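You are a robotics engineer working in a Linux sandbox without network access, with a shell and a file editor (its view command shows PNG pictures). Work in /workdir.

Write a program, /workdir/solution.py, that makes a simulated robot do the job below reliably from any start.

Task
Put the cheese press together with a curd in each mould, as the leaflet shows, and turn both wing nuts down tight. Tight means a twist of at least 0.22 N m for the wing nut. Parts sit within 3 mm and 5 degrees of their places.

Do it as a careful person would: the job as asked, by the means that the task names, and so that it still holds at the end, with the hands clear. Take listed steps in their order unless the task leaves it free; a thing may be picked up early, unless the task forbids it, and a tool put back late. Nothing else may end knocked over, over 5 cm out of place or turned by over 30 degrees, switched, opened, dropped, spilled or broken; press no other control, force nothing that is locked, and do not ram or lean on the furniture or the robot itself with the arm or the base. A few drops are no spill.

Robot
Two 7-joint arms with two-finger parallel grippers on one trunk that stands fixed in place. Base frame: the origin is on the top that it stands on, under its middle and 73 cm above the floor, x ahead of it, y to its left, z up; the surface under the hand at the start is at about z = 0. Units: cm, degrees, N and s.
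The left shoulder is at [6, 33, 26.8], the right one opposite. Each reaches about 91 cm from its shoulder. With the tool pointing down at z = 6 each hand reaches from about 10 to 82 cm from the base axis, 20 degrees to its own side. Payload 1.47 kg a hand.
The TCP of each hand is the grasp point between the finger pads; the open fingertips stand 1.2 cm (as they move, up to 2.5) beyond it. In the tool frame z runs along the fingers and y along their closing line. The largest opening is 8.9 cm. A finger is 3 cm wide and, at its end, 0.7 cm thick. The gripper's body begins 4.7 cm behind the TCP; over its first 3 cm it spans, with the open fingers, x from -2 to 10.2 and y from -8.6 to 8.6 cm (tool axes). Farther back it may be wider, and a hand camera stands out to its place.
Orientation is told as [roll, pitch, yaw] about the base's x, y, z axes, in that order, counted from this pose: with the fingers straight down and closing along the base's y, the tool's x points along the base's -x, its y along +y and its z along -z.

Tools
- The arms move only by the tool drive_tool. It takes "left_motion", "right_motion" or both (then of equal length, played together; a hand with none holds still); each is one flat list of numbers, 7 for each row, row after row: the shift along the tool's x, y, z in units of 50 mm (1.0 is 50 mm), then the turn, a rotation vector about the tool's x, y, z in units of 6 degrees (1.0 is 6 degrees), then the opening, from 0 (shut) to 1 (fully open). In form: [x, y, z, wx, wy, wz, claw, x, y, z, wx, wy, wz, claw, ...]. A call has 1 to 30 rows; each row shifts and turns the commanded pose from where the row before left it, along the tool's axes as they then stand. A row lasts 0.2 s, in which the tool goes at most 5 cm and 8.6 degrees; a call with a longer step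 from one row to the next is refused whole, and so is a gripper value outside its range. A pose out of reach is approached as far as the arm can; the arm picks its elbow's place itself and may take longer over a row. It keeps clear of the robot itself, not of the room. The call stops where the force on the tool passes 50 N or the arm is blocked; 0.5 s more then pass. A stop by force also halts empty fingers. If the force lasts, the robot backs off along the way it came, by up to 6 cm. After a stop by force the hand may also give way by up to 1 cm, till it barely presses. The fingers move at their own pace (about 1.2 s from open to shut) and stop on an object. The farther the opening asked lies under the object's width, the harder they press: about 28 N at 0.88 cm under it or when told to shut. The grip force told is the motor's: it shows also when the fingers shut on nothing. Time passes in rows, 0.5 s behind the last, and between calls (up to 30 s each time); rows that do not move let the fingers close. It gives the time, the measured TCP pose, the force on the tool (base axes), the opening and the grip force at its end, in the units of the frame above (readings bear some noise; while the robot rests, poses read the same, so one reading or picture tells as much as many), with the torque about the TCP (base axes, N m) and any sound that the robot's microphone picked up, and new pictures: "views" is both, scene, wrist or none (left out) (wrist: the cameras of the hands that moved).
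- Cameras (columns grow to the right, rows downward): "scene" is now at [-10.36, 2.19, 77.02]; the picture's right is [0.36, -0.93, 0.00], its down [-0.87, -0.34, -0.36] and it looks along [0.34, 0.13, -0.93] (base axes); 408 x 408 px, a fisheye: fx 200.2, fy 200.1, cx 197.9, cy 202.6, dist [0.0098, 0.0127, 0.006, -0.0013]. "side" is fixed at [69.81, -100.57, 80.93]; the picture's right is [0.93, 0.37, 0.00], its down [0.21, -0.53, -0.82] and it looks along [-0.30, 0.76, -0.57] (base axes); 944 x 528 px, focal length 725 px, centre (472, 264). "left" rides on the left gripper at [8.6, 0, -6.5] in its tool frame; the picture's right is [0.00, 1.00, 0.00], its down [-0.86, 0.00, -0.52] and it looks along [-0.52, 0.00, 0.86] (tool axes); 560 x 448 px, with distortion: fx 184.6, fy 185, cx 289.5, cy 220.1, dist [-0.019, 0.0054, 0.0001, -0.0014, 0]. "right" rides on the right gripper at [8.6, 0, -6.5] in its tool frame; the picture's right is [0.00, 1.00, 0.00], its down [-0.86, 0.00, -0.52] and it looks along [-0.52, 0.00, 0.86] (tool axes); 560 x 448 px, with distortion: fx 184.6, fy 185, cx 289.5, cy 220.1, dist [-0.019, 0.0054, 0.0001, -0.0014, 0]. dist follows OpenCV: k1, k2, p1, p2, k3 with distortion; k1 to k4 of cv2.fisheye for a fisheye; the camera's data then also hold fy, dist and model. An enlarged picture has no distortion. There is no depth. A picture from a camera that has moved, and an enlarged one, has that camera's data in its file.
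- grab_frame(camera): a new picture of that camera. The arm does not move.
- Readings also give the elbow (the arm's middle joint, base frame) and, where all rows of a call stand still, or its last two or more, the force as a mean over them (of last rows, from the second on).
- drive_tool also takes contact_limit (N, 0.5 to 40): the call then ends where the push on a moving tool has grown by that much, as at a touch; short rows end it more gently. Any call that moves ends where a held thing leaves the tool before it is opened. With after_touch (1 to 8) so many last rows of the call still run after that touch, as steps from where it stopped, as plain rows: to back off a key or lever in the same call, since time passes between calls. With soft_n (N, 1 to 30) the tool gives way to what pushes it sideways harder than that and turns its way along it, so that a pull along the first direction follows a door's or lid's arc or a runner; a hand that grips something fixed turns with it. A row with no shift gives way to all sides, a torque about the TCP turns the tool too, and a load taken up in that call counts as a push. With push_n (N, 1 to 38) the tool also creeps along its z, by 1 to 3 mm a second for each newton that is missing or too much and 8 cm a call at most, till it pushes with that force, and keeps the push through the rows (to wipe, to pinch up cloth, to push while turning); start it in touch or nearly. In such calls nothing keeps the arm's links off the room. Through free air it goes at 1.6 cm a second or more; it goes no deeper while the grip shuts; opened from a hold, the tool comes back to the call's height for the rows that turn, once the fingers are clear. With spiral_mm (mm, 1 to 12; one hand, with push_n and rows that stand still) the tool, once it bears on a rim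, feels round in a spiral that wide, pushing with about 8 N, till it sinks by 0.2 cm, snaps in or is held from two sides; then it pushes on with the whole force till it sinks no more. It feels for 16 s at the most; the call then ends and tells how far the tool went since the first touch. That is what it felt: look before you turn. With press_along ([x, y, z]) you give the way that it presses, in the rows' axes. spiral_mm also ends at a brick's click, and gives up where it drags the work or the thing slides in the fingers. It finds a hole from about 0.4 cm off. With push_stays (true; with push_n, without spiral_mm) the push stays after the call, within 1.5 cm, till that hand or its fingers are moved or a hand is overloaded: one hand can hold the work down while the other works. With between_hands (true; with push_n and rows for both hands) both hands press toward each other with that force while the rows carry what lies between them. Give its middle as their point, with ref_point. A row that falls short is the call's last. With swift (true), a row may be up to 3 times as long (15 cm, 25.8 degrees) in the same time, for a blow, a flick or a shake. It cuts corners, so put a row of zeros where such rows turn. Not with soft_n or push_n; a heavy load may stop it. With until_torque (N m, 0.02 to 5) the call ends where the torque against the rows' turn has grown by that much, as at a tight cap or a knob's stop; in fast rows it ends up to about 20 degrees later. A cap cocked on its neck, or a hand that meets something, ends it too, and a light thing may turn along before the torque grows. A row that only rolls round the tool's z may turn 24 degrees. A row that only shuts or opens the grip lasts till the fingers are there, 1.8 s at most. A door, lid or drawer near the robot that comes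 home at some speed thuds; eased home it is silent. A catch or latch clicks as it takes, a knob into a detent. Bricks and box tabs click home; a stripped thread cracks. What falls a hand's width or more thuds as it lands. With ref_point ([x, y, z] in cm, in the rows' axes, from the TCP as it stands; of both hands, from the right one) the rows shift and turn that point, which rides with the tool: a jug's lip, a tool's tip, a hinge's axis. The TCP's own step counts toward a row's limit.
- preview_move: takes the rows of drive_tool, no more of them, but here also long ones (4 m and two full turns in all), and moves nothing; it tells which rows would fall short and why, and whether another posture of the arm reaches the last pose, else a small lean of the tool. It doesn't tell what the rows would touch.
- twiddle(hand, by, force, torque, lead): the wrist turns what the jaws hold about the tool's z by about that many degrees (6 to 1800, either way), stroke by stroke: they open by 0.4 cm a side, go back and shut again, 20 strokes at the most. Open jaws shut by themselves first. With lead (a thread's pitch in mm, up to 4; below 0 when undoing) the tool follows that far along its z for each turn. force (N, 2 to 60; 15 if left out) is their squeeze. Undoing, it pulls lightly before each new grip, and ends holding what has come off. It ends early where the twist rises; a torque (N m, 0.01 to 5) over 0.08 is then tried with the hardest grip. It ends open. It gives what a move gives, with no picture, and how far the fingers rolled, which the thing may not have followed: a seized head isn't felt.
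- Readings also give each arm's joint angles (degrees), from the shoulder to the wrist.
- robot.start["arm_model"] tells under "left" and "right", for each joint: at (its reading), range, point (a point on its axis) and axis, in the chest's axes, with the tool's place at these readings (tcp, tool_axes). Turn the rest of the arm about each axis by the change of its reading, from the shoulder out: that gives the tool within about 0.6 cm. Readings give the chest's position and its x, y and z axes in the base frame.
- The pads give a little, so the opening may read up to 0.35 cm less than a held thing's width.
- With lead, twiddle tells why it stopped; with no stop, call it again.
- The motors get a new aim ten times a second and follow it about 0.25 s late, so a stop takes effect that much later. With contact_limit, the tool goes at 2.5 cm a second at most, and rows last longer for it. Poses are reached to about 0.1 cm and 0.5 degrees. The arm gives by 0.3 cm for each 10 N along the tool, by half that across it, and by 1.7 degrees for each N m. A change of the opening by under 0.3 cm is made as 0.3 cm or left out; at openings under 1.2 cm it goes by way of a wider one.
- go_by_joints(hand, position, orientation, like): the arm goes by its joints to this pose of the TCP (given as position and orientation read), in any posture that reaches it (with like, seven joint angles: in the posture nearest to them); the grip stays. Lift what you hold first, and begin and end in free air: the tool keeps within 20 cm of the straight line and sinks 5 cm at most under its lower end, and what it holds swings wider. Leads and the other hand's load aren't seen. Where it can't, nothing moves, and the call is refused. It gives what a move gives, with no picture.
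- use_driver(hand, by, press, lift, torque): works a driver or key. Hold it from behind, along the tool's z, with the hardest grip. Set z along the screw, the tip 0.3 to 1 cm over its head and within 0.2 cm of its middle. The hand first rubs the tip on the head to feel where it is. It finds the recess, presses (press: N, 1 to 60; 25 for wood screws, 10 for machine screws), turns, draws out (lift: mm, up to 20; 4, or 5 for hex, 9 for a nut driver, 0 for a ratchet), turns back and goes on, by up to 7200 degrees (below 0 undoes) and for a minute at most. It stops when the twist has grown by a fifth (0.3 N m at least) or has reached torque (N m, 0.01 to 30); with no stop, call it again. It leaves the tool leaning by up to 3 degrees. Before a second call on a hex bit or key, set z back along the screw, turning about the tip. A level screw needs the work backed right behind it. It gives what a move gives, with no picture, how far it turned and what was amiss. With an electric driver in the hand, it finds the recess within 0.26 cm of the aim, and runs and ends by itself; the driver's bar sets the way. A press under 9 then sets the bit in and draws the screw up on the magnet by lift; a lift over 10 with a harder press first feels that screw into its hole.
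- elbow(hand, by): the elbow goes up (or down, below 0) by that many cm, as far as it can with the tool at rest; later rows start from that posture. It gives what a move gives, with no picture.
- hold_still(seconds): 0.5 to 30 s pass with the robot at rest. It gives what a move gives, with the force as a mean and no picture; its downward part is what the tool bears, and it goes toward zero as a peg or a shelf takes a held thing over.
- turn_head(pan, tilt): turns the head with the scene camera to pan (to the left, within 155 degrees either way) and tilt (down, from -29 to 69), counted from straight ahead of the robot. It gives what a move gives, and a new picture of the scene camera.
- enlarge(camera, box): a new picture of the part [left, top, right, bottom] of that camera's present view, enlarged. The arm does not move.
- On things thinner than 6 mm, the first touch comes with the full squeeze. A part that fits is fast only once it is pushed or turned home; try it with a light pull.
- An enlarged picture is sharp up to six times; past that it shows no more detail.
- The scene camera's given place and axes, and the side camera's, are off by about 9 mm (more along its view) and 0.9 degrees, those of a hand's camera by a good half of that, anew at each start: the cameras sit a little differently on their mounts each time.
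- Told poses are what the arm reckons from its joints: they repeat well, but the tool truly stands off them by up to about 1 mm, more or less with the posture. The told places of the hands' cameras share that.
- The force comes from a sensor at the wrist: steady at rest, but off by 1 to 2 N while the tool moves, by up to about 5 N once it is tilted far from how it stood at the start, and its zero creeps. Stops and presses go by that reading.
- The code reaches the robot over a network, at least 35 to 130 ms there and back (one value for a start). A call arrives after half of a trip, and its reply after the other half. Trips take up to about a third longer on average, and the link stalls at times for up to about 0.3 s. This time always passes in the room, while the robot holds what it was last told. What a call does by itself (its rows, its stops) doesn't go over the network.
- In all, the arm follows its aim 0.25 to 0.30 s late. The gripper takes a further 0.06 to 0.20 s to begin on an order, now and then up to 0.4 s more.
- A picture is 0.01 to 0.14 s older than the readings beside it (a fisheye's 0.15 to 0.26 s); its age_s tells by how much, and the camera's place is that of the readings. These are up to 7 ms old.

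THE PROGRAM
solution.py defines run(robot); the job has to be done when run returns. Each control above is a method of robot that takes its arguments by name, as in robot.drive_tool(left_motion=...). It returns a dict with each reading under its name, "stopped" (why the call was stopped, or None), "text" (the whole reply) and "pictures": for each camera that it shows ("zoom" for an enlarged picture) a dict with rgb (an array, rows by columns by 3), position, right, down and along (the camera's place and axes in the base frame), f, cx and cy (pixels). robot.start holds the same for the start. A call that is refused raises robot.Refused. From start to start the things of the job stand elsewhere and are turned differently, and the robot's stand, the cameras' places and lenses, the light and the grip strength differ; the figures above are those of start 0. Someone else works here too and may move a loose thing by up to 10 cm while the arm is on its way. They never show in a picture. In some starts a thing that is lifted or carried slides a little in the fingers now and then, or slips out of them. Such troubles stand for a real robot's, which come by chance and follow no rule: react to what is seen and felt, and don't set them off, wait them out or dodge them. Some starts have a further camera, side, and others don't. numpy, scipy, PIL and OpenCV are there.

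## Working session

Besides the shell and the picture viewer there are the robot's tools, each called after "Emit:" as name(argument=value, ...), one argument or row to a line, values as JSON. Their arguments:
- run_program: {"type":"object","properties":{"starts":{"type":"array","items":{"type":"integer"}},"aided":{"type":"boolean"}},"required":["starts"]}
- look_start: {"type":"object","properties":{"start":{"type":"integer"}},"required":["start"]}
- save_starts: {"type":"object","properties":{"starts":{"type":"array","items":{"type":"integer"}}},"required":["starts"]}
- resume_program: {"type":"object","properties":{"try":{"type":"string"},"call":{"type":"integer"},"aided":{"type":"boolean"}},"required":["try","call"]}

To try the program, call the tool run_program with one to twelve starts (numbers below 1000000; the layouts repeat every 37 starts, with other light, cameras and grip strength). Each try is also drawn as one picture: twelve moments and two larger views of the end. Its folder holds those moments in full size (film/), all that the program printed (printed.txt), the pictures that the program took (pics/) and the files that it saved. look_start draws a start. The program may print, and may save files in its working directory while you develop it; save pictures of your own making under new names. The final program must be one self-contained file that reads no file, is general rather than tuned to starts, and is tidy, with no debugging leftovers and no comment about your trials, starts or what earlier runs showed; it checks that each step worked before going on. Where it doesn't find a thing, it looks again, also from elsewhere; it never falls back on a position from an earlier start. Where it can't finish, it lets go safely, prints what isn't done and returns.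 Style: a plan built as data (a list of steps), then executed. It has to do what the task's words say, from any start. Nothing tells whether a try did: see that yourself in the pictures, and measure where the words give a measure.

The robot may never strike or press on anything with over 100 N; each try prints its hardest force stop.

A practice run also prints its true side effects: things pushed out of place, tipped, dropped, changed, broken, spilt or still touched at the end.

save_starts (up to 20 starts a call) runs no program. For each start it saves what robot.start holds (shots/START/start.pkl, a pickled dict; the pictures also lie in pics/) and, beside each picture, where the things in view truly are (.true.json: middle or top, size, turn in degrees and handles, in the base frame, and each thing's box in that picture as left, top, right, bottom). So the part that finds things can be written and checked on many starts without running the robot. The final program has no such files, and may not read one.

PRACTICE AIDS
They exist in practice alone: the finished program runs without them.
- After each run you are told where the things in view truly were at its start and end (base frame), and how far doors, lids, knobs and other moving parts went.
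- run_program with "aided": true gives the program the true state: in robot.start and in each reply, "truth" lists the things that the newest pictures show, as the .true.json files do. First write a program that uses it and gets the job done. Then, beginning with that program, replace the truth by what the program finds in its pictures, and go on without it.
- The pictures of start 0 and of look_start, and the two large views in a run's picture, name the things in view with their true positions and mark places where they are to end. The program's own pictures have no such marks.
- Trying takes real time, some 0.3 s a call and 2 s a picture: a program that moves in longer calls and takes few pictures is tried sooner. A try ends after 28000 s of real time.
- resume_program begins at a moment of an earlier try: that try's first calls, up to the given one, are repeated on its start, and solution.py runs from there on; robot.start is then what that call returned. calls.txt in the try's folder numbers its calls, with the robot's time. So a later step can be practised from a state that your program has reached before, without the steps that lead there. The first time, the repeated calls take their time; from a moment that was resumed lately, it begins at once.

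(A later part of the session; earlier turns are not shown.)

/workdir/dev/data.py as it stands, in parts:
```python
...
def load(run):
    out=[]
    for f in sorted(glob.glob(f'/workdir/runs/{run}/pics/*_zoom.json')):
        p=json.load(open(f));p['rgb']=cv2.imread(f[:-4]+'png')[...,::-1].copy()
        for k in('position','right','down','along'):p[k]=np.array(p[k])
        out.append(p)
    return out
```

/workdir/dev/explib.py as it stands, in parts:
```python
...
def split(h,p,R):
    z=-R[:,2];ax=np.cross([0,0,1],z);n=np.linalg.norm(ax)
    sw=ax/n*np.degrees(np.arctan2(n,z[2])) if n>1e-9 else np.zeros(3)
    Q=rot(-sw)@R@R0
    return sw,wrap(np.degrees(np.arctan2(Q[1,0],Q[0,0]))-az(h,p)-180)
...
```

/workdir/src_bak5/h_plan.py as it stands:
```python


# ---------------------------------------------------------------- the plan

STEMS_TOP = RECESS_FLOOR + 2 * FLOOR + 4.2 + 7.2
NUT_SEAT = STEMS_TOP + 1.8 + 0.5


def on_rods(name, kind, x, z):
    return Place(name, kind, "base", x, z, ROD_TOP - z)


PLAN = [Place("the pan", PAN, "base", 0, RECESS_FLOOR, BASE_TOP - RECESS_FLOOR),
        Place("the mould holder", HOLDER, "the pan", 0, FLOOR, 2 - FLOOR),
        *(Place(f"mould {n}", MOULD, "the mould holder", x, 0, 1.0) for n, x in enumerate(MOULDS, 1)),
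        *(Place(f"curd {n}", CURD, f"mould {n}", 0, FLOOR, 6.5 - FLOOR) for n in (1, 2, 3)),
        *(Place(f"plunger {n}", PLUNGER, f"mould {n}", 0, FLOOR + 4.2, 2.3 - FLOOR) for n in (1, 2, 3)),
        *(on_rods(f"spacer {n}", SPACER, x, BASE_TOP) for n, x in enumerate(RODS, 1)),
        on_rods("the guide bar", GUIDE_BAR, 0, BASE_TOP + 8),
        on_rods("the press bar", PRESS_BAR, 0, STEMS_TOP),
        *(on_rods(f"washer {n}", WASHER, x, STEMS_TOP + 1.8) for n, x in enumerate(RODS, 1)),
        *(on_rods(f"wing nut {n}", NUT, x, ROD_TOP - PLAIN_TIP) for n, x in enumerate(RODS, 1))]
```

```bash
cd /workdir && sed -n 331,700p src/g_work.py; cat src/h_plan.py dev/r9.py dev/hooks.py
```

```text
            height = max(height - (0.18 if gentle else 0.5), -0.3 * firm)
            frames.append(raised(end, height))
        touched = arm.follow(frames, contact_limit=3 if self.held.thing.kind.squeezed else 6)
        left = arm.pose[2, 3] - end[2, 3]
        note("lower", touched, left, arm.read("force"), arm.read("moment"))  # dev
        return left

    def feel_in(self, arm):
        """Feels round in a spiral until the part sinks into its place."""
        self.link.call("drive_tool", **arm.rows([arm.aim] * 3, arm.claw), push_n=3, spiral_mm=4,
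                       press_along=(-arm.aim[2, :3]).tolist())
        note("spiral", arm.pose[:3, 3] - arm.aim[:3, 3], self.link.reply["stopped"])  # dev
        arm.aim = arm.pose

    def seat(self, step):
        return self.built[step.onto].pose @ pose((step.x, 0, step.z))

    def measure_place(self, step, view, play):
        """Corrects the pose of what a part is to go onto, as this arm sees it from here."""
        parent = self.built[step.onto]
        fit = self.refit(parent, view, (play, play, 0.04, 0.01, 0.01, 0.3))
        if fit.count > 40 and fit.support < 0.35:
            raise Lost(f"the place for {step.name} is not as it should be", parent)
        if fit.support > 0.55:
            self.follow_press(parent, fit.pose)

    def follow_press(self, part, seen):
        """Takes note that a part of the press is seen in a new pose. The press can slide on the mat, as a whole."""
        change = levelled(seen, part.pose[2, 3]) @ inverse(part.pose)
        for thing in set(self.built.values()):
            thing.pose = change @ thing.pose

    def sight(self, step, grasp):
        """Measures a part's place with the hand still empty, for the part will hide it."""
        arm, seat = grasp.arm, self.seat(step)
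        arm.claw = FULL_OPENING
        with contextlib.suppress(Trouble):
            self.travel(arm, raised(seat @ grasp.put @ inverse(grasp.hold), step.entry + (12 if step.x == 0 else 4)))
            self.measure_place(step, self.close_look(arm, (step.kind.shape, raised(seat, step.entry - 2)), margin=3), 0.3)

    def line_up(self, step):
        """Brings the held part over its place, measuring both in one picture. Returns the tool's pose there."""
        grasp = self.held
        arm, shape = grasp.arm, step.kind.shape

        def tool():
            return self.seat(step) @ grasp.put @ inverse(grasp.hold)

        self.travel(arm, raised(tool(), step.entry + HOVER))
        for _ in range(3):
            mouth = raised(self.seat(step), step.entry - 2)
            view = self.close_look(arm, (shape, arm.pose @ grasp.hold), (shape, mouth), margin=2.5)
            self.check_hold(view)
            self.measure_place(step, view, 0.15)
            hover = raised(tool(), step.entry + HOVER)
            if alike(hover, view.tool, 0.3, 2):
                break
            arm.move(hover, step=0.5)
        arm.move(raised(tool(), step.entry + 1.2), step=0.8)
        return tool()

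    def insert(self, step):
        """Lowers the held part into its place, and feels for the way in where it catches on the rim."""
        grasp = self.held
        arm, entry, firm = grasp.arm, step.entry - grasp.drop, grasp.drop == 0
        enough = 0.9 if entry < 0.8 else 0.5 if firm else 1.0
        for _ in range(3):
            end = raised(self.line_up(step), grasp.drop)
            for attempt in range(4):
                left = self.lower(arm, pose((*arm.aim[:2, 3], end[2, 3]), arm.aim[:3, :3]), entry, firm)
                if left < enough:
                    return
                if left > entry - 0.6 or attempt == 2:
                    if step.kind.squeezed or attempt == 3:
                        break
                    self.feel_in(arm)
            arm.move(raised(arm.aim, max(0, entry + 2 - left)), step=1.5)
        raise Trouble(f"{step.name} does not go into its place")

    def can_stand(self, thing, frame, spot):
        """Whether the nearest hand could stand a thing up on a spot, if it lay in this pose."""
        arm, present, thing.pose = self.nearest_arm(spot[:3, 3]), thing.pose, frame
        found = any(grasps(self.bench, [arm], thing, standing(thing.kind, spot)))
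        thing.pose = present
        return found

    def waypoints(self, spots):
        """(thing, goal) pairs that would lay a thing on a free spot so that it can be stood up, or else
        set a nut there so that it rolls flat."""
        for (thing, spot), aside in itertools.product(spots, (45, -45, 0, 90, -90)):
            laid = on_its_side(thing.kind, spot, heading(self.nearest_arm(spot[:3, 3]).shoulder - spot[:3, 3]) + aside)
            if thing.kind.shape.reach < 6 and self.can_stand(thing, laid, spot):
                yield thing, Goal(laid, drop=0.6)
        for roll, (thing, spot), bearing in itertools.product((35, -35, 55, -55), spots, (180, 90, -90, 0)):
            if thing.kind is NUT and abs(thing.pose[2, 0]) > 0.4:
                yield thing, Goal(on_its_side(NUT, spot, bearing, roll), drop=0.3)

    def shift(self, thing, goal):
        """Moves a thing to a goal on the mat, if a hand can."""
        grasp = self.choose([thing], goal)
        if grasp:
            self.take(grasp)
            self.put_down(goal.pose @ grasp.put, grasp.drop)
            if abs(goal.pose[2, 0]) > 0.4:
                self.forget(thing)
                self.search(thing.middle, thing.kind)
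        return grasp is not None

    def rearrange(self, things, seat):
        """Makes one of these things easier to take, for no hand can bring any to its seat as it is."""
        spots = [(thing, spot) for thing in things
                 for spot in self.bench.free_spots(thing, (seat[:3, 3] + 3 * thing.middle) / 4)]
        if not (any(self.shift(thing, standing(thing.kind, spot)) for thing, spot in spots)
                or any(self.shift(thing, goal) for thing, goal in self.waypoints(spots))):
            self.failed.clear()
            raise Trouble(f"no hand can take a {things[0].kind.name}")

    def put_down(self, spot, drop):
        grasp = self.held
        arm, thing = grasp.arm, grasp.thing
        self.travel(arm, raised(spot @ inverse(grasp.hold), 4))
        with contextlib.suppress(Trouble):
            self.check_hold(self.close_look(arm, (thing.kind.shape, arm.pose @ grasp.hold)))
        end = raised(spot @ inverse(grasp.hold), drop)
        arm.move(raised(end, 3), step=1)
        self.lower(arm, end, 0, drop == 0)
        thing.pose = spot if lean(spot) > 45 else levelled(spot, MAT_TOP)
        self.let_go(arm)

    def confirm(self, step, arm, thing):
        """Looks whether a part sits in its place, and if so counts the step as done."""
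        seat = thing.pose
        view = self.close_look(arm, (step.kind.shape, seat))
        seated = self.refit(thing, view, (0.2, 0.2, 0.03, 0.1, 0.1, 2))
        free = self.refit(thing, view, (0.4, 0.4, 0.4, 4, 4, 3), 0.6)
        if max(seated.close_trust, free.close_trust) < 0.5:
            self.forget(thing)
            raise Lost(f"{step.name} is not to be seen in its place", thing)
        thing.pose = free.pose if free.support > seated.support + 0.08 else seated.pose
        if not sits(step, seat, thing.pose):
            raise Trouble(f"{step.name} does not sit in its place")
        thing.pose = levelled(thing.pose, seat[2, 3])
        thing.placed, self.built[step.name] = True, thing

    def place(self, step):
        seat = self.seat(step)
        for _ in range(5):
            things = self.bench.loose(step.kind)
            if not things:
                raise Lost(f"no {step.kind.name} is to be seen", Thing(step.kind, seat))
            grasp = self.choose(things, Goal(seat, step.entry + HOVER, step.kind.drop, 3 if step.kind is NUT else 62))
            if grasp:
                break
            self.rearrange(things, seat)
        else:
            raise Trouble(f"no grasp brings a {step.kind.name} to its place")
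        if step.onto == "base":
            self.sight(step, grasp)
        self.take(grasp)
        self.insert(step)
        grasp.thing.pose = self.seat(step) @ grasp.put
        self.let_go(grasp.arm)
        self.confirm(step, grasp.arm, grasp.thing)

    # ------------------------------------------------------------ turning the nuts

    def at_hub(self, arm, nut, twist=None):
        """The tool pose at a nut's hub: with the wrist at some twist, or else so that the wings bear on the pads' edges."""
        height = MAT_TOP + NUT_SEAT + 0.55 + fingertip(HUB)
        place = arm.coordinates(pose((*nut.pose[:2, 3], height), DOWN))
        place[5] = (heading(nut.pose[:3, 0]) - WING_LAG - place[1] + 60) % 180 - 60 if twist is None else twist
        return arm.frame(place)

    def watch(self, arm, nut):
        """Measures how a nut stands on its rod, from two opposite sides so that the camera's errors cancel."""
        places = []
        for twist in (-90, 90):
            arm.roll(arm.twist - twist)
            view, best = self.close_look(arm, (NUT.shape, nut.pose)), Fit(nut.pose, 0, 0)
            for angle in (0, 15, -15, 30, -30, 45, -45, 60, -60, 75, -75, 90):
                fit = examine(NUT, nut.pose @ spin(Z * angle), [view], self.bench.besides(nut),
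                              play=(0.3, 0.3, 0.15, 0.01, 0.01, 15))
                best = max(best, fit, key=lambda fit: fit.close_trust)
                if best.close_trust > 0.8:
                    break
            note("watch", best.pose[:3, 3], wrap(2 * (heading(best.pose[:3, 0]) - heading(nut.pose[:3, 0]))) / 2, best.support, best.colour, best.count)  # dev
            SHOW(view, NUT, best.pose, "rod")  # dev
            if best.close_trust < 0.45:
                arm.move(raised(arm.aim, 6), step=2)
                raise Lost("a wing nut is not to be seen on its rod", nut)
            places.append(best.pose[:3, 3])
            nut.pose = pose(nut.pose[:3, 3], turn(Z * heading(best.pose[:3, 0])))
        nut.pose[:3, 3] = np.mean(places, axis=0)

    def stroke(self, arm, nut, wanted):
        """Turns a nut by up to half a turn, or until it takes the wanted twist. Returns the angle and that twist."""
        arm.move(self.at_hub(arm, nut), step=1)
        unloaded, start, felt = arm.read("moment")[2], arm.twist, 0.0
        arm.grip(0)
        log = [arm.twist, arm.read("opening"), arm.read("force")]  # dev
        if abs(arm.read("opening") - HUB) < 0.5:
            arm.move(raised(arm.aim, -0.1))
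            resists = arm.roll(arm.twist + 90, 20, until_torque=0.12)
            while resists and felt < wanted and arm.twist > -90:
                arm.roll(6)
                felt = arm.read("moment")[2] - unloaded
                log.append(f"{arm.twist:.0f}:{felt:.2f}")  # dev
            nut.pose = nut.pose @ spin(Z * (arm.twist - start))
        note("stroke", self.built["wing nut 2"] is nut, *log, arm.read("moment")[2])  # dev
        arm.grip(ROUND_THE_WINGS)
        return start - arm.twist, felt

    def screw(self, nut, angle, wanted):
        """Turns a nut down by about an angle, or until it takes the wanted twist. Returns the twist that it took."""
        arm = self.nearest_arm(nut.middle)
        arm.claw = ROUND_THE_WINGS
        self.travel(arm, raised(self.at_hub(arm, nut, -90), 3))
        self.watch(arm, nut)
        for _ in range(3 + angle // 150):
            turned, felt = self.stroke(arm, nut, wanted)
            self.watch(arm, nut)
            angle -= turned
            if angle < 90 or felt >= wanted:
                break
        arm.move(raised(arm.aim, 6), step=2)
        return felt

    def run_down(self, step):
        """Brings a nut close above its washer."""
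        nut = self.built[step.nut]
        self.screw(nut, round((nut.pose[2, 3] - MAT_TOP - NUT_SEAT - 0.2) / LEAD * 360), 0.15)
        if nut.pose[2, 3] > MAT_TOP + NUT_SEAT + 0.55:
            raise Trouble(f"{step.nut} does not run down its rod")
        self.built[step.name] = nut

    def tighten(self, step):
        """Gives the nuts half a turn each in turn, so that the bar stays level, until both take the twist."""
        nuts = [self.built[name] for name in step.nuts]
        for _ in range(8):
            felt = [self.screw(nut, 180, step.twist) for nut in nuts]
            if min(felt) >= step.twist:
                break
        else:
            raise Trouble("the wing nuts do not get tight")
        if max(nut.pose[2, 3] for nut in nuts) > MAT_TOP + NUT_SEAT + 0.5:
            raise Trouble("a wing nut binds before it is down on its washer")
        print("The wing nuts took {:.2f} and {:.2f} N m.".format(*felt))
        self.built[step.name] = nuts[0]

    # ------------------------------------------------------------ recovering

    def unload(self):
        """Sets what is in the hand down on a free spot."""
        grasp = self.held
        arm, thing = grasp.arm, grasp.thing
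        for spot in self.bench.free_spots(thing, arm.aim[:3, 3]):
            ways = ways_to_put(self.bench, [arm], thing, grasp.pinch, inverse(grasp.hold), Goal(spot, drop=0.9))[arm]
            for _, put, drop in sorted(ways, key=lambda way: way[0])[:2]:
                with contextlib.suppress(Trouble):
                    return self.put_down(spot @ put, drop)
                if not (self.held and self.holding(grasp)):
                    return
        arm.move(raised(arm.aim, -arm.aim[2, 3]), step=0.5, contact_limit=6)
        thing.pose = arm.pose @ grasp.hold
        self.let_go(arm)

    def recover(self, trouble):
        """Empties the hand, and looks again where things may have changed."""
        self.link.call("hold_still", seconds=1.0)
        grasp = self.held
        if grasp and self.holding(grasp):
            self.unload()
        if self.held:
            grasp.thing.pose, self.held = grasp.arm.pose @ grasp.hold, None
            self.forget(grasp.thing)
            trouble = Lost(f"the {grasp.thing.kind.name} has fallen", grasp.thing)
            grasp.arm.move(raised(grasp.arm.aim, 6), step=2)
        if isinstance(trouble, Lost):
            self.search(trouble.place, trouble.kind)

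    def adopt(self, steps):
        """Counts a step as done if a part that fell has come to rest in its place."""
        for step in steps:
            if isinstance(step, Place) and step.name not in self.built and step.onto in self.built:
                seat = self.seat(step)
                for thing in self.bench.loose(step.kind):
                    if step.name not in self.built and sits(step, seat, thing.pose):
                        thing.pose = levelled(thing.pose, seat[2, 3])
                        thing.placed, self.built[step.name] = True, thing


# ---------------------------------------------------------------- the plan

TIGHT = 0.75


def on_rods(name, kind, x, z):
    return Place(name, kind, "base", x, z, ROD_TOP - z)


PLAN = [Place("the pan", PAN, "base", 0, RECESS_FLOOR, BASE_TOP - RECESS_FLOOR),
        Place("the mould holder", HOLDER, "the pan", 0, FLOOR, 2 - FLOOR),
        *(Place(f"mould {n}", MOULD, "the mould holder", x, 0, 1.0) for n, x in enumerate(MOULDS, 1)),
        *(Place(f"curd {n}", CURD, f"mould {n}", 0, FLOOR, 6.5 - FLOOR) for n in (1, 2, 3)),
        *(Place(f"plunger {n}", PLUNGER, f"mould {n}", 0, FLOOR + 4.2, 2.3 - FLOOR) for n in (1, 2, 3)),
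        *(on_rods(f"spacer {n}", SPACER, x, BASE_TOP) for n, x in enumerate(RODS, 1)),
        on_rods("the guide bar", GUIDE_BAR, 0, BASE_TOP + 8),
        on_rods("the press bar", PRESS_BAR, 0, STEMS_TOP),
        *(on_rods(f"washer {n}", WASHER, x, STEMS_TOP + 1.8) for n, x in enumerate(RODS, 1)),
        *(on_rods(f"wing nut {n}", NUT, x, ROD_TOP - PLAIN_TIP) for n, x in enumerate(RODS, 1)),
        *(RunDown(f"running down wing nut {n}", f"wing nut {n}") for n in (2, 1)),
        Tighten("tightening the wing nuts", ("wing nut 1", "wing nut 2"), TIGHT)]
def run(robot):
    global _W
    robot=Counted(robot);d=find_state(robot)
    _W=w=restore(robot,d) if d else Worker(robot)
    try:
        if not d: w.get_bearings();dump(w,'00')
        bad=0;trouble=None
        while bad<10:
            try:
                if trouble: w.recover(trouble)
                trouble=None
                w.adopt(PLAN)
                todo=[(i,s) for i,s in enumerate(PLAN,1) if s.name not in w.built]
                if not todo: note('RESULT done',bad);break
                i,s=todo[0]
                {Place:w.place,RunDown:w.run_down,Tighten:w.tighten}[type(s)](s);dump(w,f'{i:02d}')
            except Trouble as t:
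                bad+=1;trouble=t;note('TROUBLE',t);dump(w,f't{bad}')
        for a in w.arms: w.park(a)
    except Exception: note(traceback.format_exc()[-700:])
    note('real',time.time()-_T0)


# ---- dev hooks
import pickle, time, traceback, os
np.set_printoptions(precision=2,suppress=True,linewidth=250)
_F=None;_T0=time.time();_W=None;_N=[0]
def note(*a):
    global _F
    if _F is None:_F=open('out.txt','w')
    c=_W.link.reply['clock'] if _W else 0
    print(f'{c:6.1f} #{_N[0]}',*[f'{x:.2f}' if isinstance(x,(float,np.floating)) else x for x in a],file=_F,flush=True)
def DEBUG(kind,rated,g): note('  detect',kind.name,' '.join(f'({f.trust:.2f} m{m:.2f} n{f.count} {f.pose[:3,3].round().astype(int)} {lean(f.pose):.0f})' for f,(_,m) in list(zip(rated,g))[:4]))
REC=[];_S={};DELTA=False
def SHOW(view,kind,fr,tag=''):
    mid=carry(fr,kind.shape.middle);ax=turn(Z*heading(view.tool[:3,0]));T=_TRUTH.get('now',[])
    if T:
        arm=_W.arms[view.side<0];REC.append(dict(call=_N[0],kind=kind.name,tag=tag,pose=fr,mid=mid,tool=view.tool,aim=arm.aim,side=view.side,truth=[{k:t[k] for k in('name','centre','yaw','tilt')} for t in T],corr=arm.correction))
    im=_S.get(id(view))
    if im is None or im[0] is not view: _S.clear();im=_S[id(view)]=(view,view.rgb[...,::-1].copy(),_N[0])
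    sh=kind.shape;P=carry(fr,sh.outline(carry(inverse(fr),view.eye)));ok=view.open_to(P,[(sh,fr,-.03)])
    for u in view.project(P[ok])[0]: cv2.circle(im[1],tuple(np.round(u*16).astype(int).tolist()),14,(255,0,255),-1,cv2.LINE_AA,4)
    cv2.imwrite(f'ov_{im[2]:04d}.jpg',im[1])
_TRUTH={}
def truth_of(w,thing):
    T=[t for t in _TRUTH.get('now',[]) if np.linalg.norm(np.array(t['centre'])-thing.middle)<1.5 and t['name'].split()[-1][:4] in thing.kind.name+' round']
    note('  truth',thing.middle,[(t['name'],t['centre'],t['foot_top_z'],t['tilt'],t['yaw']) for t in T])
class Counted:
    def __init__(s,r): s._r=r;s.start=r.start;s.Refused=r.Refused
    def __getattr__(s,k):
        f=getattr(s._r,k)
        def g(**kw):
            _N[0]+=1;r=f(**kw)
            if k=='enlarge' and _W and DELTA:
                a=[a for a in _W.arms if a.name==kw['camera']][0];note('  delta',differences(np.array([pose(a.aim[:3,3]),pose(a.pose[:3,3])]))[0,:3],turn_vector(a.pose[:3,:3]@a.aim[:3,:3].T))
            if r.get('truth'): _TRUTH['now']=r['truth']['things'] if isinstance(r['truth'],dict) else r['truth']
            if k=='preview_move' and 'fall short' in r['text']: note('  preview',r['text'][:150].replace('\n',' '))
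            elif k not in('preview_move','enlarge') and r.get('stopped'): note('  stop',r['stopped'][:70])
            return r
        return g
KINDS={k.name:k for k in(BASE,*PARTS)}
def dump(w,tag):
    b=w.bench
    pickle.dump(dict(call=_N[0],tag=tag,key=KEY(w.link.reply),mat=b.mat.pose,things=[(t.kind.name,t.pose,t.placed) for t in b.things],built={k:b.things.index(t) for k,t in w.built.items()},
        arms=[dict(correction=a.correction,bias=a.bias,aim=a.aim,claw=a.claw,lens={**a.lens,'rgb':np.zeros(a.lens['rgb'].shape[:2]+(0,),np.uint8)}) for a in w.arms]),open(f'state_{tag}.pkl','wb'))
    note('=====',tag)
    if REC: pickle.dump(REC,open('rec.pkl','wb'))
def KEY(r): return np.r_[r['left_joint angles'],r['right_joint angles'],r['left_position'],r['right_position'],r['clock']/10]
def find_state(robot):
    import glob
    if robot.start['clock']<1: return None
    best=min(((np.abs(d['key']-KEY(robot.start)).max(),i,d) for i,f in enumerate(sorted(glob.glob('/workdir/runs/*/state_*.pkl'))[::-1][:400]) for d in [pickle.load(open(f,'rb'))] if 'key' in d),key=lambda e:e[:2])
    note('resume',best[0],best[2]['tag']);return best[2]
def restore(robot,d):
    robot.start=dict(robot.start);robot.start['pictures']={n:a['lens'] for n,a in zip(('left','right'),d['arms'])}
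    robot.start['pictures']={n:{**p,'rgb':np.zeros(p['rgb'].shape[:2]+(3,),np.uint8)} for n,p in robot.start['pictures'].items()};w=Worker(robot);w.bench=Bench(d['mat']);w.bench.things=[Thing(KINDS[n],p,pl) for n,p,pl in d['things']];w.built={k:w.bench.things[i] for k,i in d['built'].items()}
    for a,x in zip(w.arms,d['arms']): a.__dict__.update(x)
    _N[0]=d['call'];return w
```

```bash
cd /workdir && cat dev/lg.sh dev/sm.sh dev/offs.py dev/mc.py; ls runs/032_start9 | head -50; grep -n "" runs/032_start9/out.txt | sed -n '1,200p' | grep -v detect | cut -c1-200 | head -90
```

```text
# lg.sh run [from-tag] : the log, short
grep -v "  detect\| things \|  stop stopped in row.*changed" /workdir/runs/$1/out.txt | sed -n "/${2:-.}/,\$p" | sed 's/  */ /g' | cut -c1-${3:-190}
# sm.sh RUNPREFIX : troubles, spirals and the end of each start
for d in /workdir/runs/$1_start*; do echo "--- $(basename $d) last: $(grep -a '===== [0-9s]' $d/out.txt | tail -n 1 | sed 's/  */ /g')"; grep -a "TROUBLE\|spiral \|Error\|real \|RESULT" $d/out.txt | sed 's/  */ /g; s/; the commanded.*//; s/stopped in row .* (.* hand): //; s/it sank and.*/sank/; s/TROUBLE/T/' | cut -c1-${2:-130} | uniq -f2; done
import sys,glob;sys.path.insert(0,'/workdir/dev')
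exec(compile(open('/workdir/solution.py').read(),'solution.py','exec'))
def note(*a): print(*[f'{x:.2f}' if isinstance(x,(float,np.floating)) else x for x in a])
class R: pass
def load_state(path):
    s=int(path.split('start')[1].split('/')[0])%37
    r=R();r.start=pickle.load(open(f'/workdir/shots/{s}/start.pkl','rb'));w=restore(r,pickle.load(open(path,'rb')))
    for a in w.arms: a.reaches=lambda *way,a=a: all(map(a.may_reach,way))
    w.park=lambda a:None
    return w
exec(open('/workdir/dev/offs.py').read())
def note(*a): pass
rng=np.random.default_rng(int(sys.argv[2]) if len(sys.argv)>2 else 0)
CL={'mould':(3,[(90,0),(180,0)]),'curd':(7,[(90,0)]),'plunger':(10,[(106.5,0)]),'spacer':(12,[(90,0)]),'washer':(16,[(0,0),(90,0)]),'guide bar':(13,[(90,0)]),'press bar':(14,[(90,0)]),'wing nut':(18,[(90,18),(122,0),(180,0)]),'mould holder':(1,[(90,0),(180,0)]),'pan':(0,[(180,0)])}
for name in sys.argv[1].split(','):
  i,poses=CL[name];step=PLAN[i]
  for tilt,roll in poses:
    res=[];t0=time.time()
    for k in range(10):
        run=['025_start2','025_start15','025_start1'][k%3]
        w=load_state(f'/workdir/runs/{run}/state_{i:02d}.pkl');b=w.bench;th=b.loose(step.kind)[0]
        b.things=[t for t in b.things if t is th or t.kind is not th.kind or t.placed]
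        while 1:
            p=b.mat.pose[:3,3]+[rng.uniform(-21,15),rng.uniform(-47,47),0]
            f=pose(p,turn(Z*rng.uniform(0,360))@turn(X*tilt)@turn(Z*roll))@pose(-th.kind.shape.middle)
            C=carry(f,th.kind.shape.corners);fl=floor_under(b.mat,C)
            if fl.min()!=fl.max(): continue
            f=raised(f,fl[0]-C[:,2].min())
            if b.gap(carry(f,np.r_[th.kind.shape.corners,th.kind.shape.probes[0]]),0,b.besides(th))>0.3: break
        th.pose=f;m0=th.middle-b.mat.pose[:3,3];log=''
        def shift(thing,goal):
            g=w.choose([thing],goal)
            if g:
                sp=goal.pose@g.put;thing.pose=sp if lean(sp)>45 else levelled(sp,MAT_TOP)
                if thing.kind is NUT and 45<lean(sp): thing.pose=on_its_side(NUT,pose((*thing.middle[:2],1)),heading(sp[:3,2]),18)
            return g is not None
        w.shift=shift;seat=w.seat(step)
        try:
            for n in range(5):
                if w.choose([th],Goal(seat,step.entry+HOVER,step.kind.drop,3 if step.kind is NUT else 62)): log=str(n);break
                w.rearrange([th],seat)
            else: log='LOOP'
        except Trouble as t: log=f'FAIL{n}({m0[0]:.0f},{m0[1]:.0f};{heading(f[:3,2]):.0f};gap{b.gap(carry(f,th.kind.shape.corners),0,b.besides(th)):.1f})'
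        res.append(log)
    print(name,tilt,roll,' '.join(res),round(time.time()-t0),flush=True)
calls.txt
film
film.png
out.txt
ov_0073.jpg
ov_0076.jpg
ov_0082.jpg
ov_0085.jpg
ov_0087.jpg
ov_0089.jpg
ov_0096.jpg
ov_0103.jpg
ov_0106.jpg
ov_0112.jpg
ov_0115.jpg
ov_0121.jpg
ov_0127.jpg
ov_0133.jpg
ov_0136.jpg
ov_0138.jpg
ov_0140.jpg
ov_0147.jpg
ov_0152.jpg
ov_0158.jpg
ov_0161.jpg
ov_0169.jpg
ov_0174.jpg
ov_0180.jpg
ov_0183.jpg
ov_0190.jpg
ov_0195.jpg
ov_0201.jpg
ov_0204.jpg
ov_0214.jpg
ov_0219.jpg
ov_0225.jpg
ov_0228.jpg
ov_0238.jpg
ov_0243.jpg
ov_0249.jpg
ov_0252.jpg
ov_0262.jpg
ov_0264.jpg
ov_0271.jpg
ov_0276.jpg
ov_0282.jpg
ov_0285.jpg
ov_0293.jpg
ov_0298.jpg
ov_0304.jpg
2:  85.1 #65 things [('base', [35.4, 4.0, 10.2], 0)]
3:  85.1 #65 level left [35.43  3.9   1.17] [-0.07  0.   -0.03]
4:  85.1 #65 level right [35.42  4.03  0.94] [-0.11 -0.48 -0.54]
5:  85.1 #65   base [ 0.06  0.01 -0.02  0.   -0.   -0.02] 0.93 2194
18:  85.1 #65 things [('pan', [26.0, 34.4, 2.0], 0), ('mould holder', [38.7, 34.4, 2.7], 0), ('guide bar', [23.4, 3.9, 1.7], 0), ('press bar', [47.4, 4.0, 1.9], 0), ('mould', [16.6, -25.3, 3.7], 11), 
19:  85.1 #65 ===== 00
20:  98.8 #70 grasp left pan 0.86 [24.85  3.21  4.1   0.    0.   86.69] [ 44.87 -40.21   6.2    0.     0.   130.14] [ 0.   -4.85  3.1 ] 2.10 0.00
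21: 105.3 #73 refit base [-0.13 -0.07 -0.01  0.   -0.    0.04] 0.94 0.97 249
22: 113.0 #76 refit pan [-0.01  0.03 -0.05  0.    0.    0.09] 0.90 0.99 182
23: 122.0 #79 gripped False 0.29 25.4 [ 0.2 -0.2 -0.3] [-0.05 -0.02  0.  ]
24: 124.8 #82 hold 0 -7.00 0 [-0.06  0.09  0.02 -8.55 -0.29  0.02] 0.44 0.99 118 0.29 25.6
25: 124.8 #82 hold 0 -3.00 0 [-0.02  0.03 -0.01 -0.31 -0.46 -0.01] 0.88 0.99 90 0.29 25.6
26: 130.5 #85 hold 0 -7.00 0 [-0.16  0.07 -0.01 -8.98  0.33  0.11] 0.46 0.98 124 0.29 25.1
27: 130.5 #85 hold 0 -3.00 0 [-0.01 -0.01 -0.01 -0.59  0.16  0.13] 0.91 0.98 90 0.29 25.1
28: 130.5 #85 refit base [ 0.   -0.02  0.   -0.    0.    0.01] 0.98 0.75 28
29: 132.1 #87 hold 0 -7.00 0 [-0.13  0.08  0.01 -8.91  0.   -0.  ] 0.46 0.99 123 0.29 25.1
30: 132.1 #87 hold 0 -3.00 0 [-0.01  0.   -0.01 -0.64  0.02  0.01] 0.89 0.98 90 0.29 25.1
31: 132.1 #87 refit base [ 0.   -0.    0.   -0.    0.    0.02] 0.98 0.75 28
32: 133.7 #89 hold 0 -7.00 0 [-0.12  0.07  0.01 -8.96 -0.05 -0.  ] 0.45 0.99 124 0.29 25.1
33: 133.7 #89 hold 0 -3.00 0 [ 0.02  0.   -0.04 -0.91  0.08  0.09] 0.89 0.99 90 0.29 25.1
34: 133.7 #89 refit base [-0.    0.   -0.    0.    0.    0.01] 0.98 0.75 28
35: 136.7 #92   stop stopped in row 7 (left hand): the force on the tool changed by as much
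36: 138.8 #92 lower True 0.42 [-0.1 -0.5 -1.2] [ 0.04 -0.07 -0.01]
37: 143.2 #96 refit pan [-0.07  0.37  0.   -0.01  0.01  1.24] 0.54 0.99 183
38: 143.2 #96 refit pan [-0.05  0.53  0.19  2.49  0.22  0.17] 0.90 0.99 181
39: 143.2 #96 TROUBLE the pan does not sit in its place
40: 143.2 #96 ===== t1
41: 150.3 #100 grasp right pan 2.26 [50.73 46.76  6.6   0.23 -2.49 43.42] [50.42 47.04  6.2   0.    0.   42.97] [ 0.   -4.85  3.1 ] 2.10 0.00
42: 156.6 #103 refit base [ 0.    0.06  0.02  0.    0.   -0.1 ] 0.97 0.88 114
43: 158.7 #106 refit pan [-0.24 -0.03  0.   -0.08 -0.26  0.09] 0.97 0.99 182
44: 166.3 #109 gripped False 0.33 25.6 [ 0.3 -0.1  4.5] [-0.04 -0.07  0.02]
45: 169.1 #112 hold 0 -7.00 0 [ 0.02  0.1  -0.02 -9.52  0.82  0.13] 0.61 0.98 141 0.33 25.2
46: 169.1 #112 hold 0 -3.00 0 [ 0.07  0.01 -0.05 -0.47 -0.16  0.1 ] 0.90 0.98 129 0.33 25.2
47: 173.2 #115 hold 0 -7.00 0 [ 0.09  0.08  0.02 -9.03  0.59  0.15] 0.58 0.99 142 0.33 25.4
48: 173.2 #115 hold 0 -3.00 0 [ 0.    0.01 -0.02 -0.48 -0.   -0.01] 0.90 0.98 129 0.33 25.4
49: 173.2 #115 refit base [ 0.   -0.    0.   -0.    0.    0.06] 0.98 0.80 34
50: 175.3 #117   stop stopped in row 10 (right hand): the force on the tool changed by as mu
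51: 178.0 #117 lower True 0.11 [0.3 0.  0. ] [-0.13  0.05  0.  ]
52: 182.5 #121 refit pan [ 0.12 -0.16  0.06 -0.04 -0.06 -0.21] 0.75 0.99 182
53: 182.5 #121 refit pan [-0.07  0.05  0.53 -0.53 -0.29 -0.59] 0.83 0.96 182
54: 182.5 #121 ===== 01
55: 189.2 #124 grasp left mould holder 0.98 [32.76  2.38  2.84  0.   -0.   -2.49] [ 41.37 -44.93   5.34   0.    -0.    44.69] [0.   0.   1.84] 8.90 0.00
56: 193.3 #127 refit mould holder [-0.03  0.    0.08 -0.    0.    0.04] 0.95 0.90 268
57: 201.5 #130 gripped False 7.77 27.1 [ 0.2 -0.3  0.1] [0.06 0.02 0.01]
58: 204.8 #133 hold 0 0.00 0 [ 0.02  0.02 -0.07 -0.13 -0.28  0.12] 0.76 0.77 233 7.77 26.9
59: 210.9 #136 hold 0 -0.00 0 [-0.    0.01  0.   -0.04  0.02 -0.12] 0.79 0.83 232 7.77 27.2
60: 210.9 #136 refit pan [ 0.29 -0.02  0.02 -0.   -0.   -0.1 ] 0.70 0.98 134
61: 212.6 #138 hold 0 -0.00 0 [ 0.    0.   -0.   -0.01  0.02 -0.01] 0.80 0.82 232 7.77 27.1
62: 212.6 #138 refit pan [ 0.33 -0.    0.04 -0.   -0.   -0.  ] 0.74 0.98 135
63: 214.3 #140 hold 0 -0.00 0 [-0.    0.    0.    0.02  0.01  0.02] 0.79 0.85 232 7.77 26.8
64: 214.3 #140 refit pan [-0.01 -0.01  0.03 -0.   -0.    0.01] 0.73 0.98 134
65: 216.4 #142   stop stopped in row 11 (left hand): the force on the tool changed by as muc
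66: 219.4 #142 lower True 0.58 [ 0.  -0.3 -0.8] [0.04 0.   0.  ]
67: 219.4 #143   stop stopped in row 4 (left hand): the force on the tool changed by as much
68: 221.0 #143 lower True 0.41 [-0.3  0.   0.7] [-0.13 -0.09 -0.01]
69: 225.7 #147 refit mould holder [ 0.12  0.14  0.08  0.04 -0.02 -0.09] 0.73 0.86 212
70: 225.7 #147 refit mould holder [ 0.09  0.05  0.35 -0.06  1.13  0.21] 0.96 0.89 253
71: 225.7 #147 TROUBLE the mould holder does not sit in its place
72: 225.7 #147 ===== t2
73: 228.0 #149 grasp left mould holder 2.47 [ 41.66 -45.48   5.69  -1.13  -0.06  45.36] [ 41.78 -45.56   5.34   0.    -0.    45.23] [0.   0.   1.84] 8.90 0.00
74: 229.8 #152 refit mould holder [-0.    0.01  0.01  0.03  0.04 -0.01] 0.96 0.88 255
75: 238.5 #155 gripped False 7.77 27.1 [ 0.3 -0.4  0.3] [-0.05 -0.06  0.03]
76: 241.6 #158 hold 0 0.00 0 [ 0.01  0.03  0.01 -0.64  0.23  0.04] 0.80 0.86 233 7.77 27.2
77: 243.4 #161 hold 0 -0.00 0 [ 0.01 -0.   -0.01 -0.07  0.02 -0.05] 0.80 0.82 233 7.77 26.9
78: 243.4 #161 refit pan [ 0.13 -0.    0.02 -0.   -0.   -0.05] 0.74 0.98 134
79: 246.0 #163   stop stopped in row 5 (left hand): the force on the tool changed by as much
80: 247.7 #163 lower True 2.16 [ 0.1 -0.5  0.1] [-0.05 -0.02 -0.01]
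81: 247.7 #164   stop stopped in row 2 (left hand): it sank and bears again, or is held from
82: 254.1 #164 spiral [-0.04  0.27 -1.52] stopped in row 2 (left hand): it sank and bears again, or is held from two sides; the commanded pose is now the measured one
83: 254.1 #165   stop stopped in row 5 (left hand): the force on the tool changed by as much
84: 256.1 #165 lower True 0.50 [-0.2 -1.2  1.3] [-0.19  0.04  0.  ]
85: 260.5 #169 refit mould holder [ 0.27  0.01  0.08  0.08  0.02 -0.47] 0.69 0.86 223
86: 260.5 #169 refit mould holder [ 0.25 -0.12  0.35  0.01  1.15 -0.22] 0.95 0.88 209
87: 260.5 #169 TROUBLE the mould holder does not sit in its place
88: 260.5 #169 ===== t3
89: 262.9 #171 grasp left mould holder 2.47 [ 41.75 -45.29   5.7   -1.15   0.02  44.69] [ 41.88 -45.68   5.34   0.    -0.    45.3 ] [0.   0.   1.84] 8.90 0.00
90: 264.7 #174 refit mould holder [-0.    0.02 -0.   -0.    0.02 -0.01] 0.96 0.85 213
91: 272.8 #177 gripped False 7.81 26.8 [ 0.  -0.3  0.8] [ 0.11 -0.02 -0.04]
92: 275.6 #180 hold 0 0.00 0 [ 0.01  0.03 -0.07 -1.8  -0.1   0.06] 0.80 0.80 233 7.81 26.3
93: 277.5 #183 hold 0 -0.00 0 [ 0.01 -0.01 -0.01 -0.11  0.03 -0.08] 0.80 0.86 233 7.81 27.3
94: 277.5 #183 refit pan [ 0.16  0.07  0.02 -0.   -0.   -0.21] 0.73 0.98 135
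95: 279.7 #185   stop stopped in row 12 (left hand): the force on the tool changed by as muc
96: 282.8 #185 lower True 0.55 [-0.3 -0.8  0.5] [-0.13 -0.06 -0.06]
97: 282.8 #186   stop stopped in row 4 (left hand): the force on the tool changed by as much
98: 284.4 #186 lower True 0.44 [ 0.  -0.5  0.4] [-0.14 -0.08 -0.01]
99: 288.8 #190 refit mould holder [ 0.08  0.07  0.11  0.09 -0.01 -0.06] 0.70 0.86 257
100: 288.8 #190 refit mould holder [ 0.06 -0.03  0.37 -0.05  1.18  0.29] 0.96 0.88 243
101: 288.8 #190 TROUBLE the mould holder does not sit in its place
102: 288.8 #190 ===== t4
103: 291.2 #192 grasp left mould holder 2.48 [ 41.98 -45.64   5.71  -1.18  -0.04  45.35] [ 42.03 -45.77   5.34   0.    -0.    45.18] [0.   0.   1.84] 8.90 0.00
```

```bash
cd /workdir && cat > dev/recan.py <<'E'
import pickle,glob,sys,numpy as np
np.set_printoptions(precision=2,suppress=True,linewidth=200)
run=sys.argv[1]
from collections import defaultdict
G=defaultdict(list)
names=set()
for f in sorted(glob.glob(f'/workdir/runs/{run}_start*/rec.pkl')):
    R=pickle.load(open(f,'rb'))
    for r in R:
        for t in r['truth']: names.add(t['name'])
print(names)
R=pickle.load(open(f'/workdir/runs/{run}_start9/rec.pkl','rb'))
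for r in R[:22]:
    T=[t for t in r['truth'] if r['kind'].split()[-1][:3] in t['name']]
    print(r['call'],r['kind'],r['tag'],r['mid'],round(float(np.degrees(np.arctan2(r['pose'][1,0],r['pose'][0,0]))),1),[(t['centre'],t['yaw'],t['tilt']) for t in T], r['tool'][:3,3])
E
python3 dev/recan.py 032; sed -n 85,100p runs/032_start9/calls.txt | cut -c1-220
```

```text
{'mould holder', 'wooden plunger', 'curd round', 'red spacer', 'cheese mould', 'dark press bar', 'thick washer', 'blue whey pan', 'pale guide bar'}
73 base placed [35.48  3.9  10.17] 90.0 [] [40.65  4.18 18.46]
76 pan loose [25.99 34.41  1.95] -90.0 [([26.0, 34.5, 2.0], -90.0, 0)] [31.01 34.43 12.98]
82 pan held [26.2  34.46  7.44] -89.7 [([26.2, 34.5, 7.5], -90.0, 0)] [31.02 34.5   9.54]
85 pan held [35.91  4.    7.52] -89.8 [([35.9, 4.1, 7.6], -90.0, 0)] [40.75  4.04  9.64]
85 base placed [35.51  3.9  10.18] 90.0 [] [40.75  4.04  9.64]
87 pan held [35.92  4.02  7.52] -89.8 [([35.9, 4.1, 7.6], -90.0, 0)] [40.76  4.06  9.63]
87 base placed [35.51  3.9  10.18] 90.0 [] [40.76  4.06  9.63]
89 pan held [35.93  4.04  7.54] -89.9 [([35.9, 4.1, 7.6], -90.0, 0)] [40.76  4.06  9.63]
89 base placed [35.51  3.9  10.18] 90.0 [] [40.76  4.06  9.63]
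96 pan loose [35.88  3.97  4.1 ] -88.8 [([36.0, 4.0, 4.4], -90.0, 3)] [40.78  4.14 15.62]
96 pan loose [36.    3.94  4.29] -89.8 [([36.0, 4.0, 4.4], -90.0, 3)] [40.78  4.14 15.62]
103 base placed [35.45  3.9  10.2 ] 89.9 [] [40.27  3.88 18.52]
106 pan loose [35.97  4.19  4.29] -89.7 [([36.0, 4.0, 4.4], -90.0, 3)] [40.28  3.82 15.42]
112 pan held [35.95  4.15  9.65] -90.0 [([36.0, 4.0, 9.8], -90.0, 1)] [40.79  4.09 11.74]
115 pan held [35.41  3.76  7.56] -89.8 [([35.5, 3.6, 7.6], -90.0, 1)] [40.25  3.72  9.61]
115 base placed [35.45  3.9  10.18] 90.0 [] [40.25  3.72  9.61]
121 pan loose [35.29  3.78  4.16] -90.2 [([35.4, 3.6, 4.4], -90.0, 1)] [40.24  3.63 15.15]
121 pan loose [35.51  3.98  4.63] -90.6 [([35.4, 3.6, 4.4], -90.0, 1)] [40.24  3.63 15.15]
127 mould holder loose [38.73 34.39  2.78] -90.1 [([38.8, 34.5, 2.7], -90.0, 0)] [38.63 34.39 11.86]
133 mould holder held [38.7  34.44  8.33] 90.0 [([38.7, 34.6, 8.2], -90.0, 0)] [38.68 34.46  8.4 ]
136 mould holder held [35.22  3.84  9.96] 90.0 [([35.2, 3.9, 9.8], -90.0, 0)] [35.21  3.86 10.04]
136 pan placed [35.27  3.49  4.12] -90.3 [([35.4, 3.6, 4.4], -90.0, 1)] [35.21  3.86 10.04]
85 130.8 s enlarge
86 132.1 s drive_tool
87 132.4 s enlarge
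88 133.7 s drive_tool
89 133.9 s enlarge
90 135.3 s drive_tool
91 136.7 s drive_tool
92 138.8 s drive_tool
93 140.1 s drive_tool
94 141.7 s drive_tool
95 143.2 s drive_tool
96 143.4 s enlarge
97 145.5 s hold_still
98 145.9 s preview_move
99 150.3 s drive_tool
100 150.7 s preview_move
```

```bash
cd /workdir; cat > dev/recan2.py <<'E'
import pickle,glob,sys,numpy as np
from scipy.spatial.transform import Rotation as Ro
np.set_printoptions(precision=2,suppress=True,linewidth=200)
run=sys.argv[1]
for f in sorted(glob.glob(f'/workdir/runs/{run}_start*/rec.pkl')):
    R=pickle.load(open(f,'rb'))
    print(f)
    last=None
    for r in R:
        d=r['tool'][:3,3]-r['aim'][:3,3];a=Ro.from_matrix(r['tool'][:3,:3]@r['aim'][:3,:3].T).as_rotvec(degrees=True)
        if r['call']!=last and (np.abs(d).max()>float(sys.argv[2])): print('  ',r['call'],r['side'],r['kind'],r['tag'],d,a)
        last=r['call']
E
python3 dev/recan2.py 032 0.25 | head -120
```

```text
/workdir/runs/032_start13/rec.pkl
   467 1 washer loose [0.02 0.13 0.31] [ 0.3  -0.21 -0.11]
/workdir/runs/032_start16/rec.pkl
   230 -1 curd loose [ 0.26 -0.13 -0.09] [ 0.03 -0.09  0.07]
   335 -1 plunger held [ 0.04 -0.19  0.35] [-0.2  -0.33 -0.33]
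/workdir/runs/032_start20/rec.pkl
   492 -1 wing nut loose [ 0.03 -0.05  0.3 ] [ 0.18 -0.14 -0.39]
   810 -1 wing nut rod [ 0.16 -0.07 -0.28] [-0.27  0.16 -0.16]
   812 -1 wing nut rod [ 0.12 -0.05 -0.28] [-0.39  0.22  0.07]
   818 -1 wing nut rod [-0.06  0.08 -0.25] [-0.06  0.37  0.11]
   844 -1 wing nut rod [ 0.18 -0.12 -0.34] [-0.3   0.12 -0.13]
   846 -1 wing nut rod [ 0.19 -0.01 -0.35] [-0.27  0.42 -0.25]
/workdir/runs/032_start27/rec.pkl
   71 -1 pan loose [ 0.3  -0.06 -0.08] [-0.27 -0.02 -0.25]
   77 -1 pan held [ 0.36 -0.08 -0.11] [-0.3  -0.13 -0.2 ]
   98 -1 mould holder held [ 0.3  -0.16 -0.04] [-0.19 -0.   -0.29]
   103 -1 mould holder held [ 0.25 -0.17 -0.06] [-0.11 -0.27 -0.24]
   105 -1 mould holder held [ 0.27 -0.18 -0.05] [-0.1  -0.26 -0.23]
/workdir/runs/032_start3/rec.pkl
   175 -1 mould held [0.27 0.05 0.13] [ 0.12  0.07 -0.32]
   327 1 base placed [0.03 0.02 0.29] [-0.06  0.26 -0.01]
   339 1 spacer held [0.16 0.   0.27] [-0.49  0.03 -0.25]
/workdir/runs/032_start30/rec.pkl
   381 1 base placed [0.13 0.06 0.27] [-0.33 -0.    0.15]
   395 1 spacer held [0.1  0.06 0.28] [-0.41  0.   -0.  ]
   462 1 washer loose [ 0.32 -0.06  0.15] [-0.2   0.25 -0.26]
   468 1 washer held [ 0.29 -0.11  0.2 ] [-0.24  0.08 -0.36]
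   577 1 base placed [ 0.26 -0.01  0.05] [-0.25  0.05  0.14]
   783 1 wing nut rod [-0.02 -0.06 -0.27] [-0.18 -0.06 -0.15]
   785 1 wing nut rod [ 0.18  0.04 -0.25] [ 0.1  -0.09 -0.12]
   791 1 wing nut rod [-0.07 -0.1  -0.26] [-0.16  0.03 -0.4 ]
   818 1 wing nut rod [-0.06 -0.09 -0.26] [-0.14 -0.01 -0.76]
   827 1 wing nut rod [-0.02 -0.1  -0.28] [-0.26  0.03 -0.49]
   829 1 wing nut rod [ 0.23  0.06 -0.26] [ 0.05 -0.04  0.03]
   845 1 wing nut rod [-0.03 -0.07 -0.25] [ 0.11  0.19 -0.49]
   859 1 wing nut rod [ 0.07 -0.02 -0.29] [-0.09  0.08 -0.08]
   867 1 wing nut rod [ 0.02 -0.04 -0.25] [ 0.13 -0.04 -0.17]
   869 1 wing nut rod [ 0.11 -0.03 -0.26] [ 0.18 -0.01 -0.2 ]
   979 -1 wing nut rod [-0.01 -0.03 -0.25] [-0.07 -0.2  -0.48]
   1050 -1 wing nut rod [-0.12  0.21  0.26] [-0.06 -0.01  0.69]
/workdir/runs/032_start4/rec.pkl
   95 1 mould holder loose [-0.01 -0.06  0.26] [ 0.04 -0.08  0.11]
   522 1 washer loose [ 0.13 -0.02  0.26] [ 0.15  0.27 -0.28]
   528 1 washer held [ 0.14 -0.04  0.27] [ 0.12  0.31 -0.28]
   565 1 base placed [-0.01 -0.17  0.26] [ 0.29  0.03 -0.34]
/workdir/runs/032_start5/rec.pkl
/workdir/runs/032_start8/rec.pkl
   373 1 base placed [-0.38 -0.11  0.  ] [ 0.07 -0.54 -0.09]
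   382 1 base placed [-0.33 -0.16  0.08] [-0.04 -0.18 -0.26]
   394 1 spacer held [-0.36 -0.17  0.08] [ 0.11 -0.36 -0.24]
   396 1 spacer held [-0.31 -0.14  0.11] [ 0.23 -0.38 -0.2 ]
   398 1 spacer held [-0.26 -0.13  0.08] [-0.01 -0.39 -0.24]
   831 1 wing nut rod [ 0.08 -0.09  0.27] [ 0.24 -0.02 -0.02]
   838 1 wing nut rod [0.03 0.02 0.25] [0.28 0.06 0.52]
   840 1 wing nut rod [ 0.08 -0.08  0.28] [-0.21  0.05  0.12]
   847 -1 wing nut rod [ 0.06  0.07 -0.36] [-0.1   0.15 -0.2 ]
   849 -1 wing nut rod [ 0.08  0.07 -0.43] [0.15 0.   0.09]
   856 -1 wing nut rod [ 0.13  0.08 -0.42] [0.11 0.25 0.27]
   858 -1 wing nut rod [ 0.05  0.1  -0.41] [0.09 0.07 0.06]
   866 1 wing nut rod [ 0.14 -0.12  0.26] [-0.15  0.05  0.11]
   875 1 wing nut rod [ 0.2  -0.09  0.28] [0.23 0.17 0.37]
   881 -1 wing nut rod [ 0.02  0.04 -0.58] [-0.15  0.33  0.08]
   883 -1 wing nut rod [ 0.04  0.03 -0.61] [0.09 0.02 0.24]
   900 1 wing nut rod [ 0.12 -0.22  0.36] [0.1  0.13 0.41]
   902 1 wing nut rod [ 0.17 -0.18  0.3 ] [ 0.18 -0.08  0.09]
   909 1 wing nut rod [0.06 0.02 0.3 ] [0.36 0.15 0.56]
   911 1 wing nut rod [ 0.15 -0.16  0.37] [-0.12 -0.09  0.11]
   961 1 wing nut rod [ 0.02 -0.24  0.35] [-0.26  0.27  0.24]
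   963 1 wing nut rod [ 0.11 -0.21  0.4 ] [-0.06  0.38  0.11]
   1000 -1 wing nut rod [ 0.31 -0.01  0.02] [-0.04  0.07 -0.27]
/workdir/runs/032_start9/rec.pkl
   73 1 base placed [ 0.38  0.15 -0.19] [ 0.27 -0.    0.34]
   85 1 pan held [ 0.44  0.14 -0.2 ] [-0.04  0.07  0.4 ]
   87 1 pan held [ 0.41  0.14 -0.19] [0.15 0.07 0.26]
   89 1 pan held [ 0.41  0.13 -0.18] [0.16 0.07 0.23]
```

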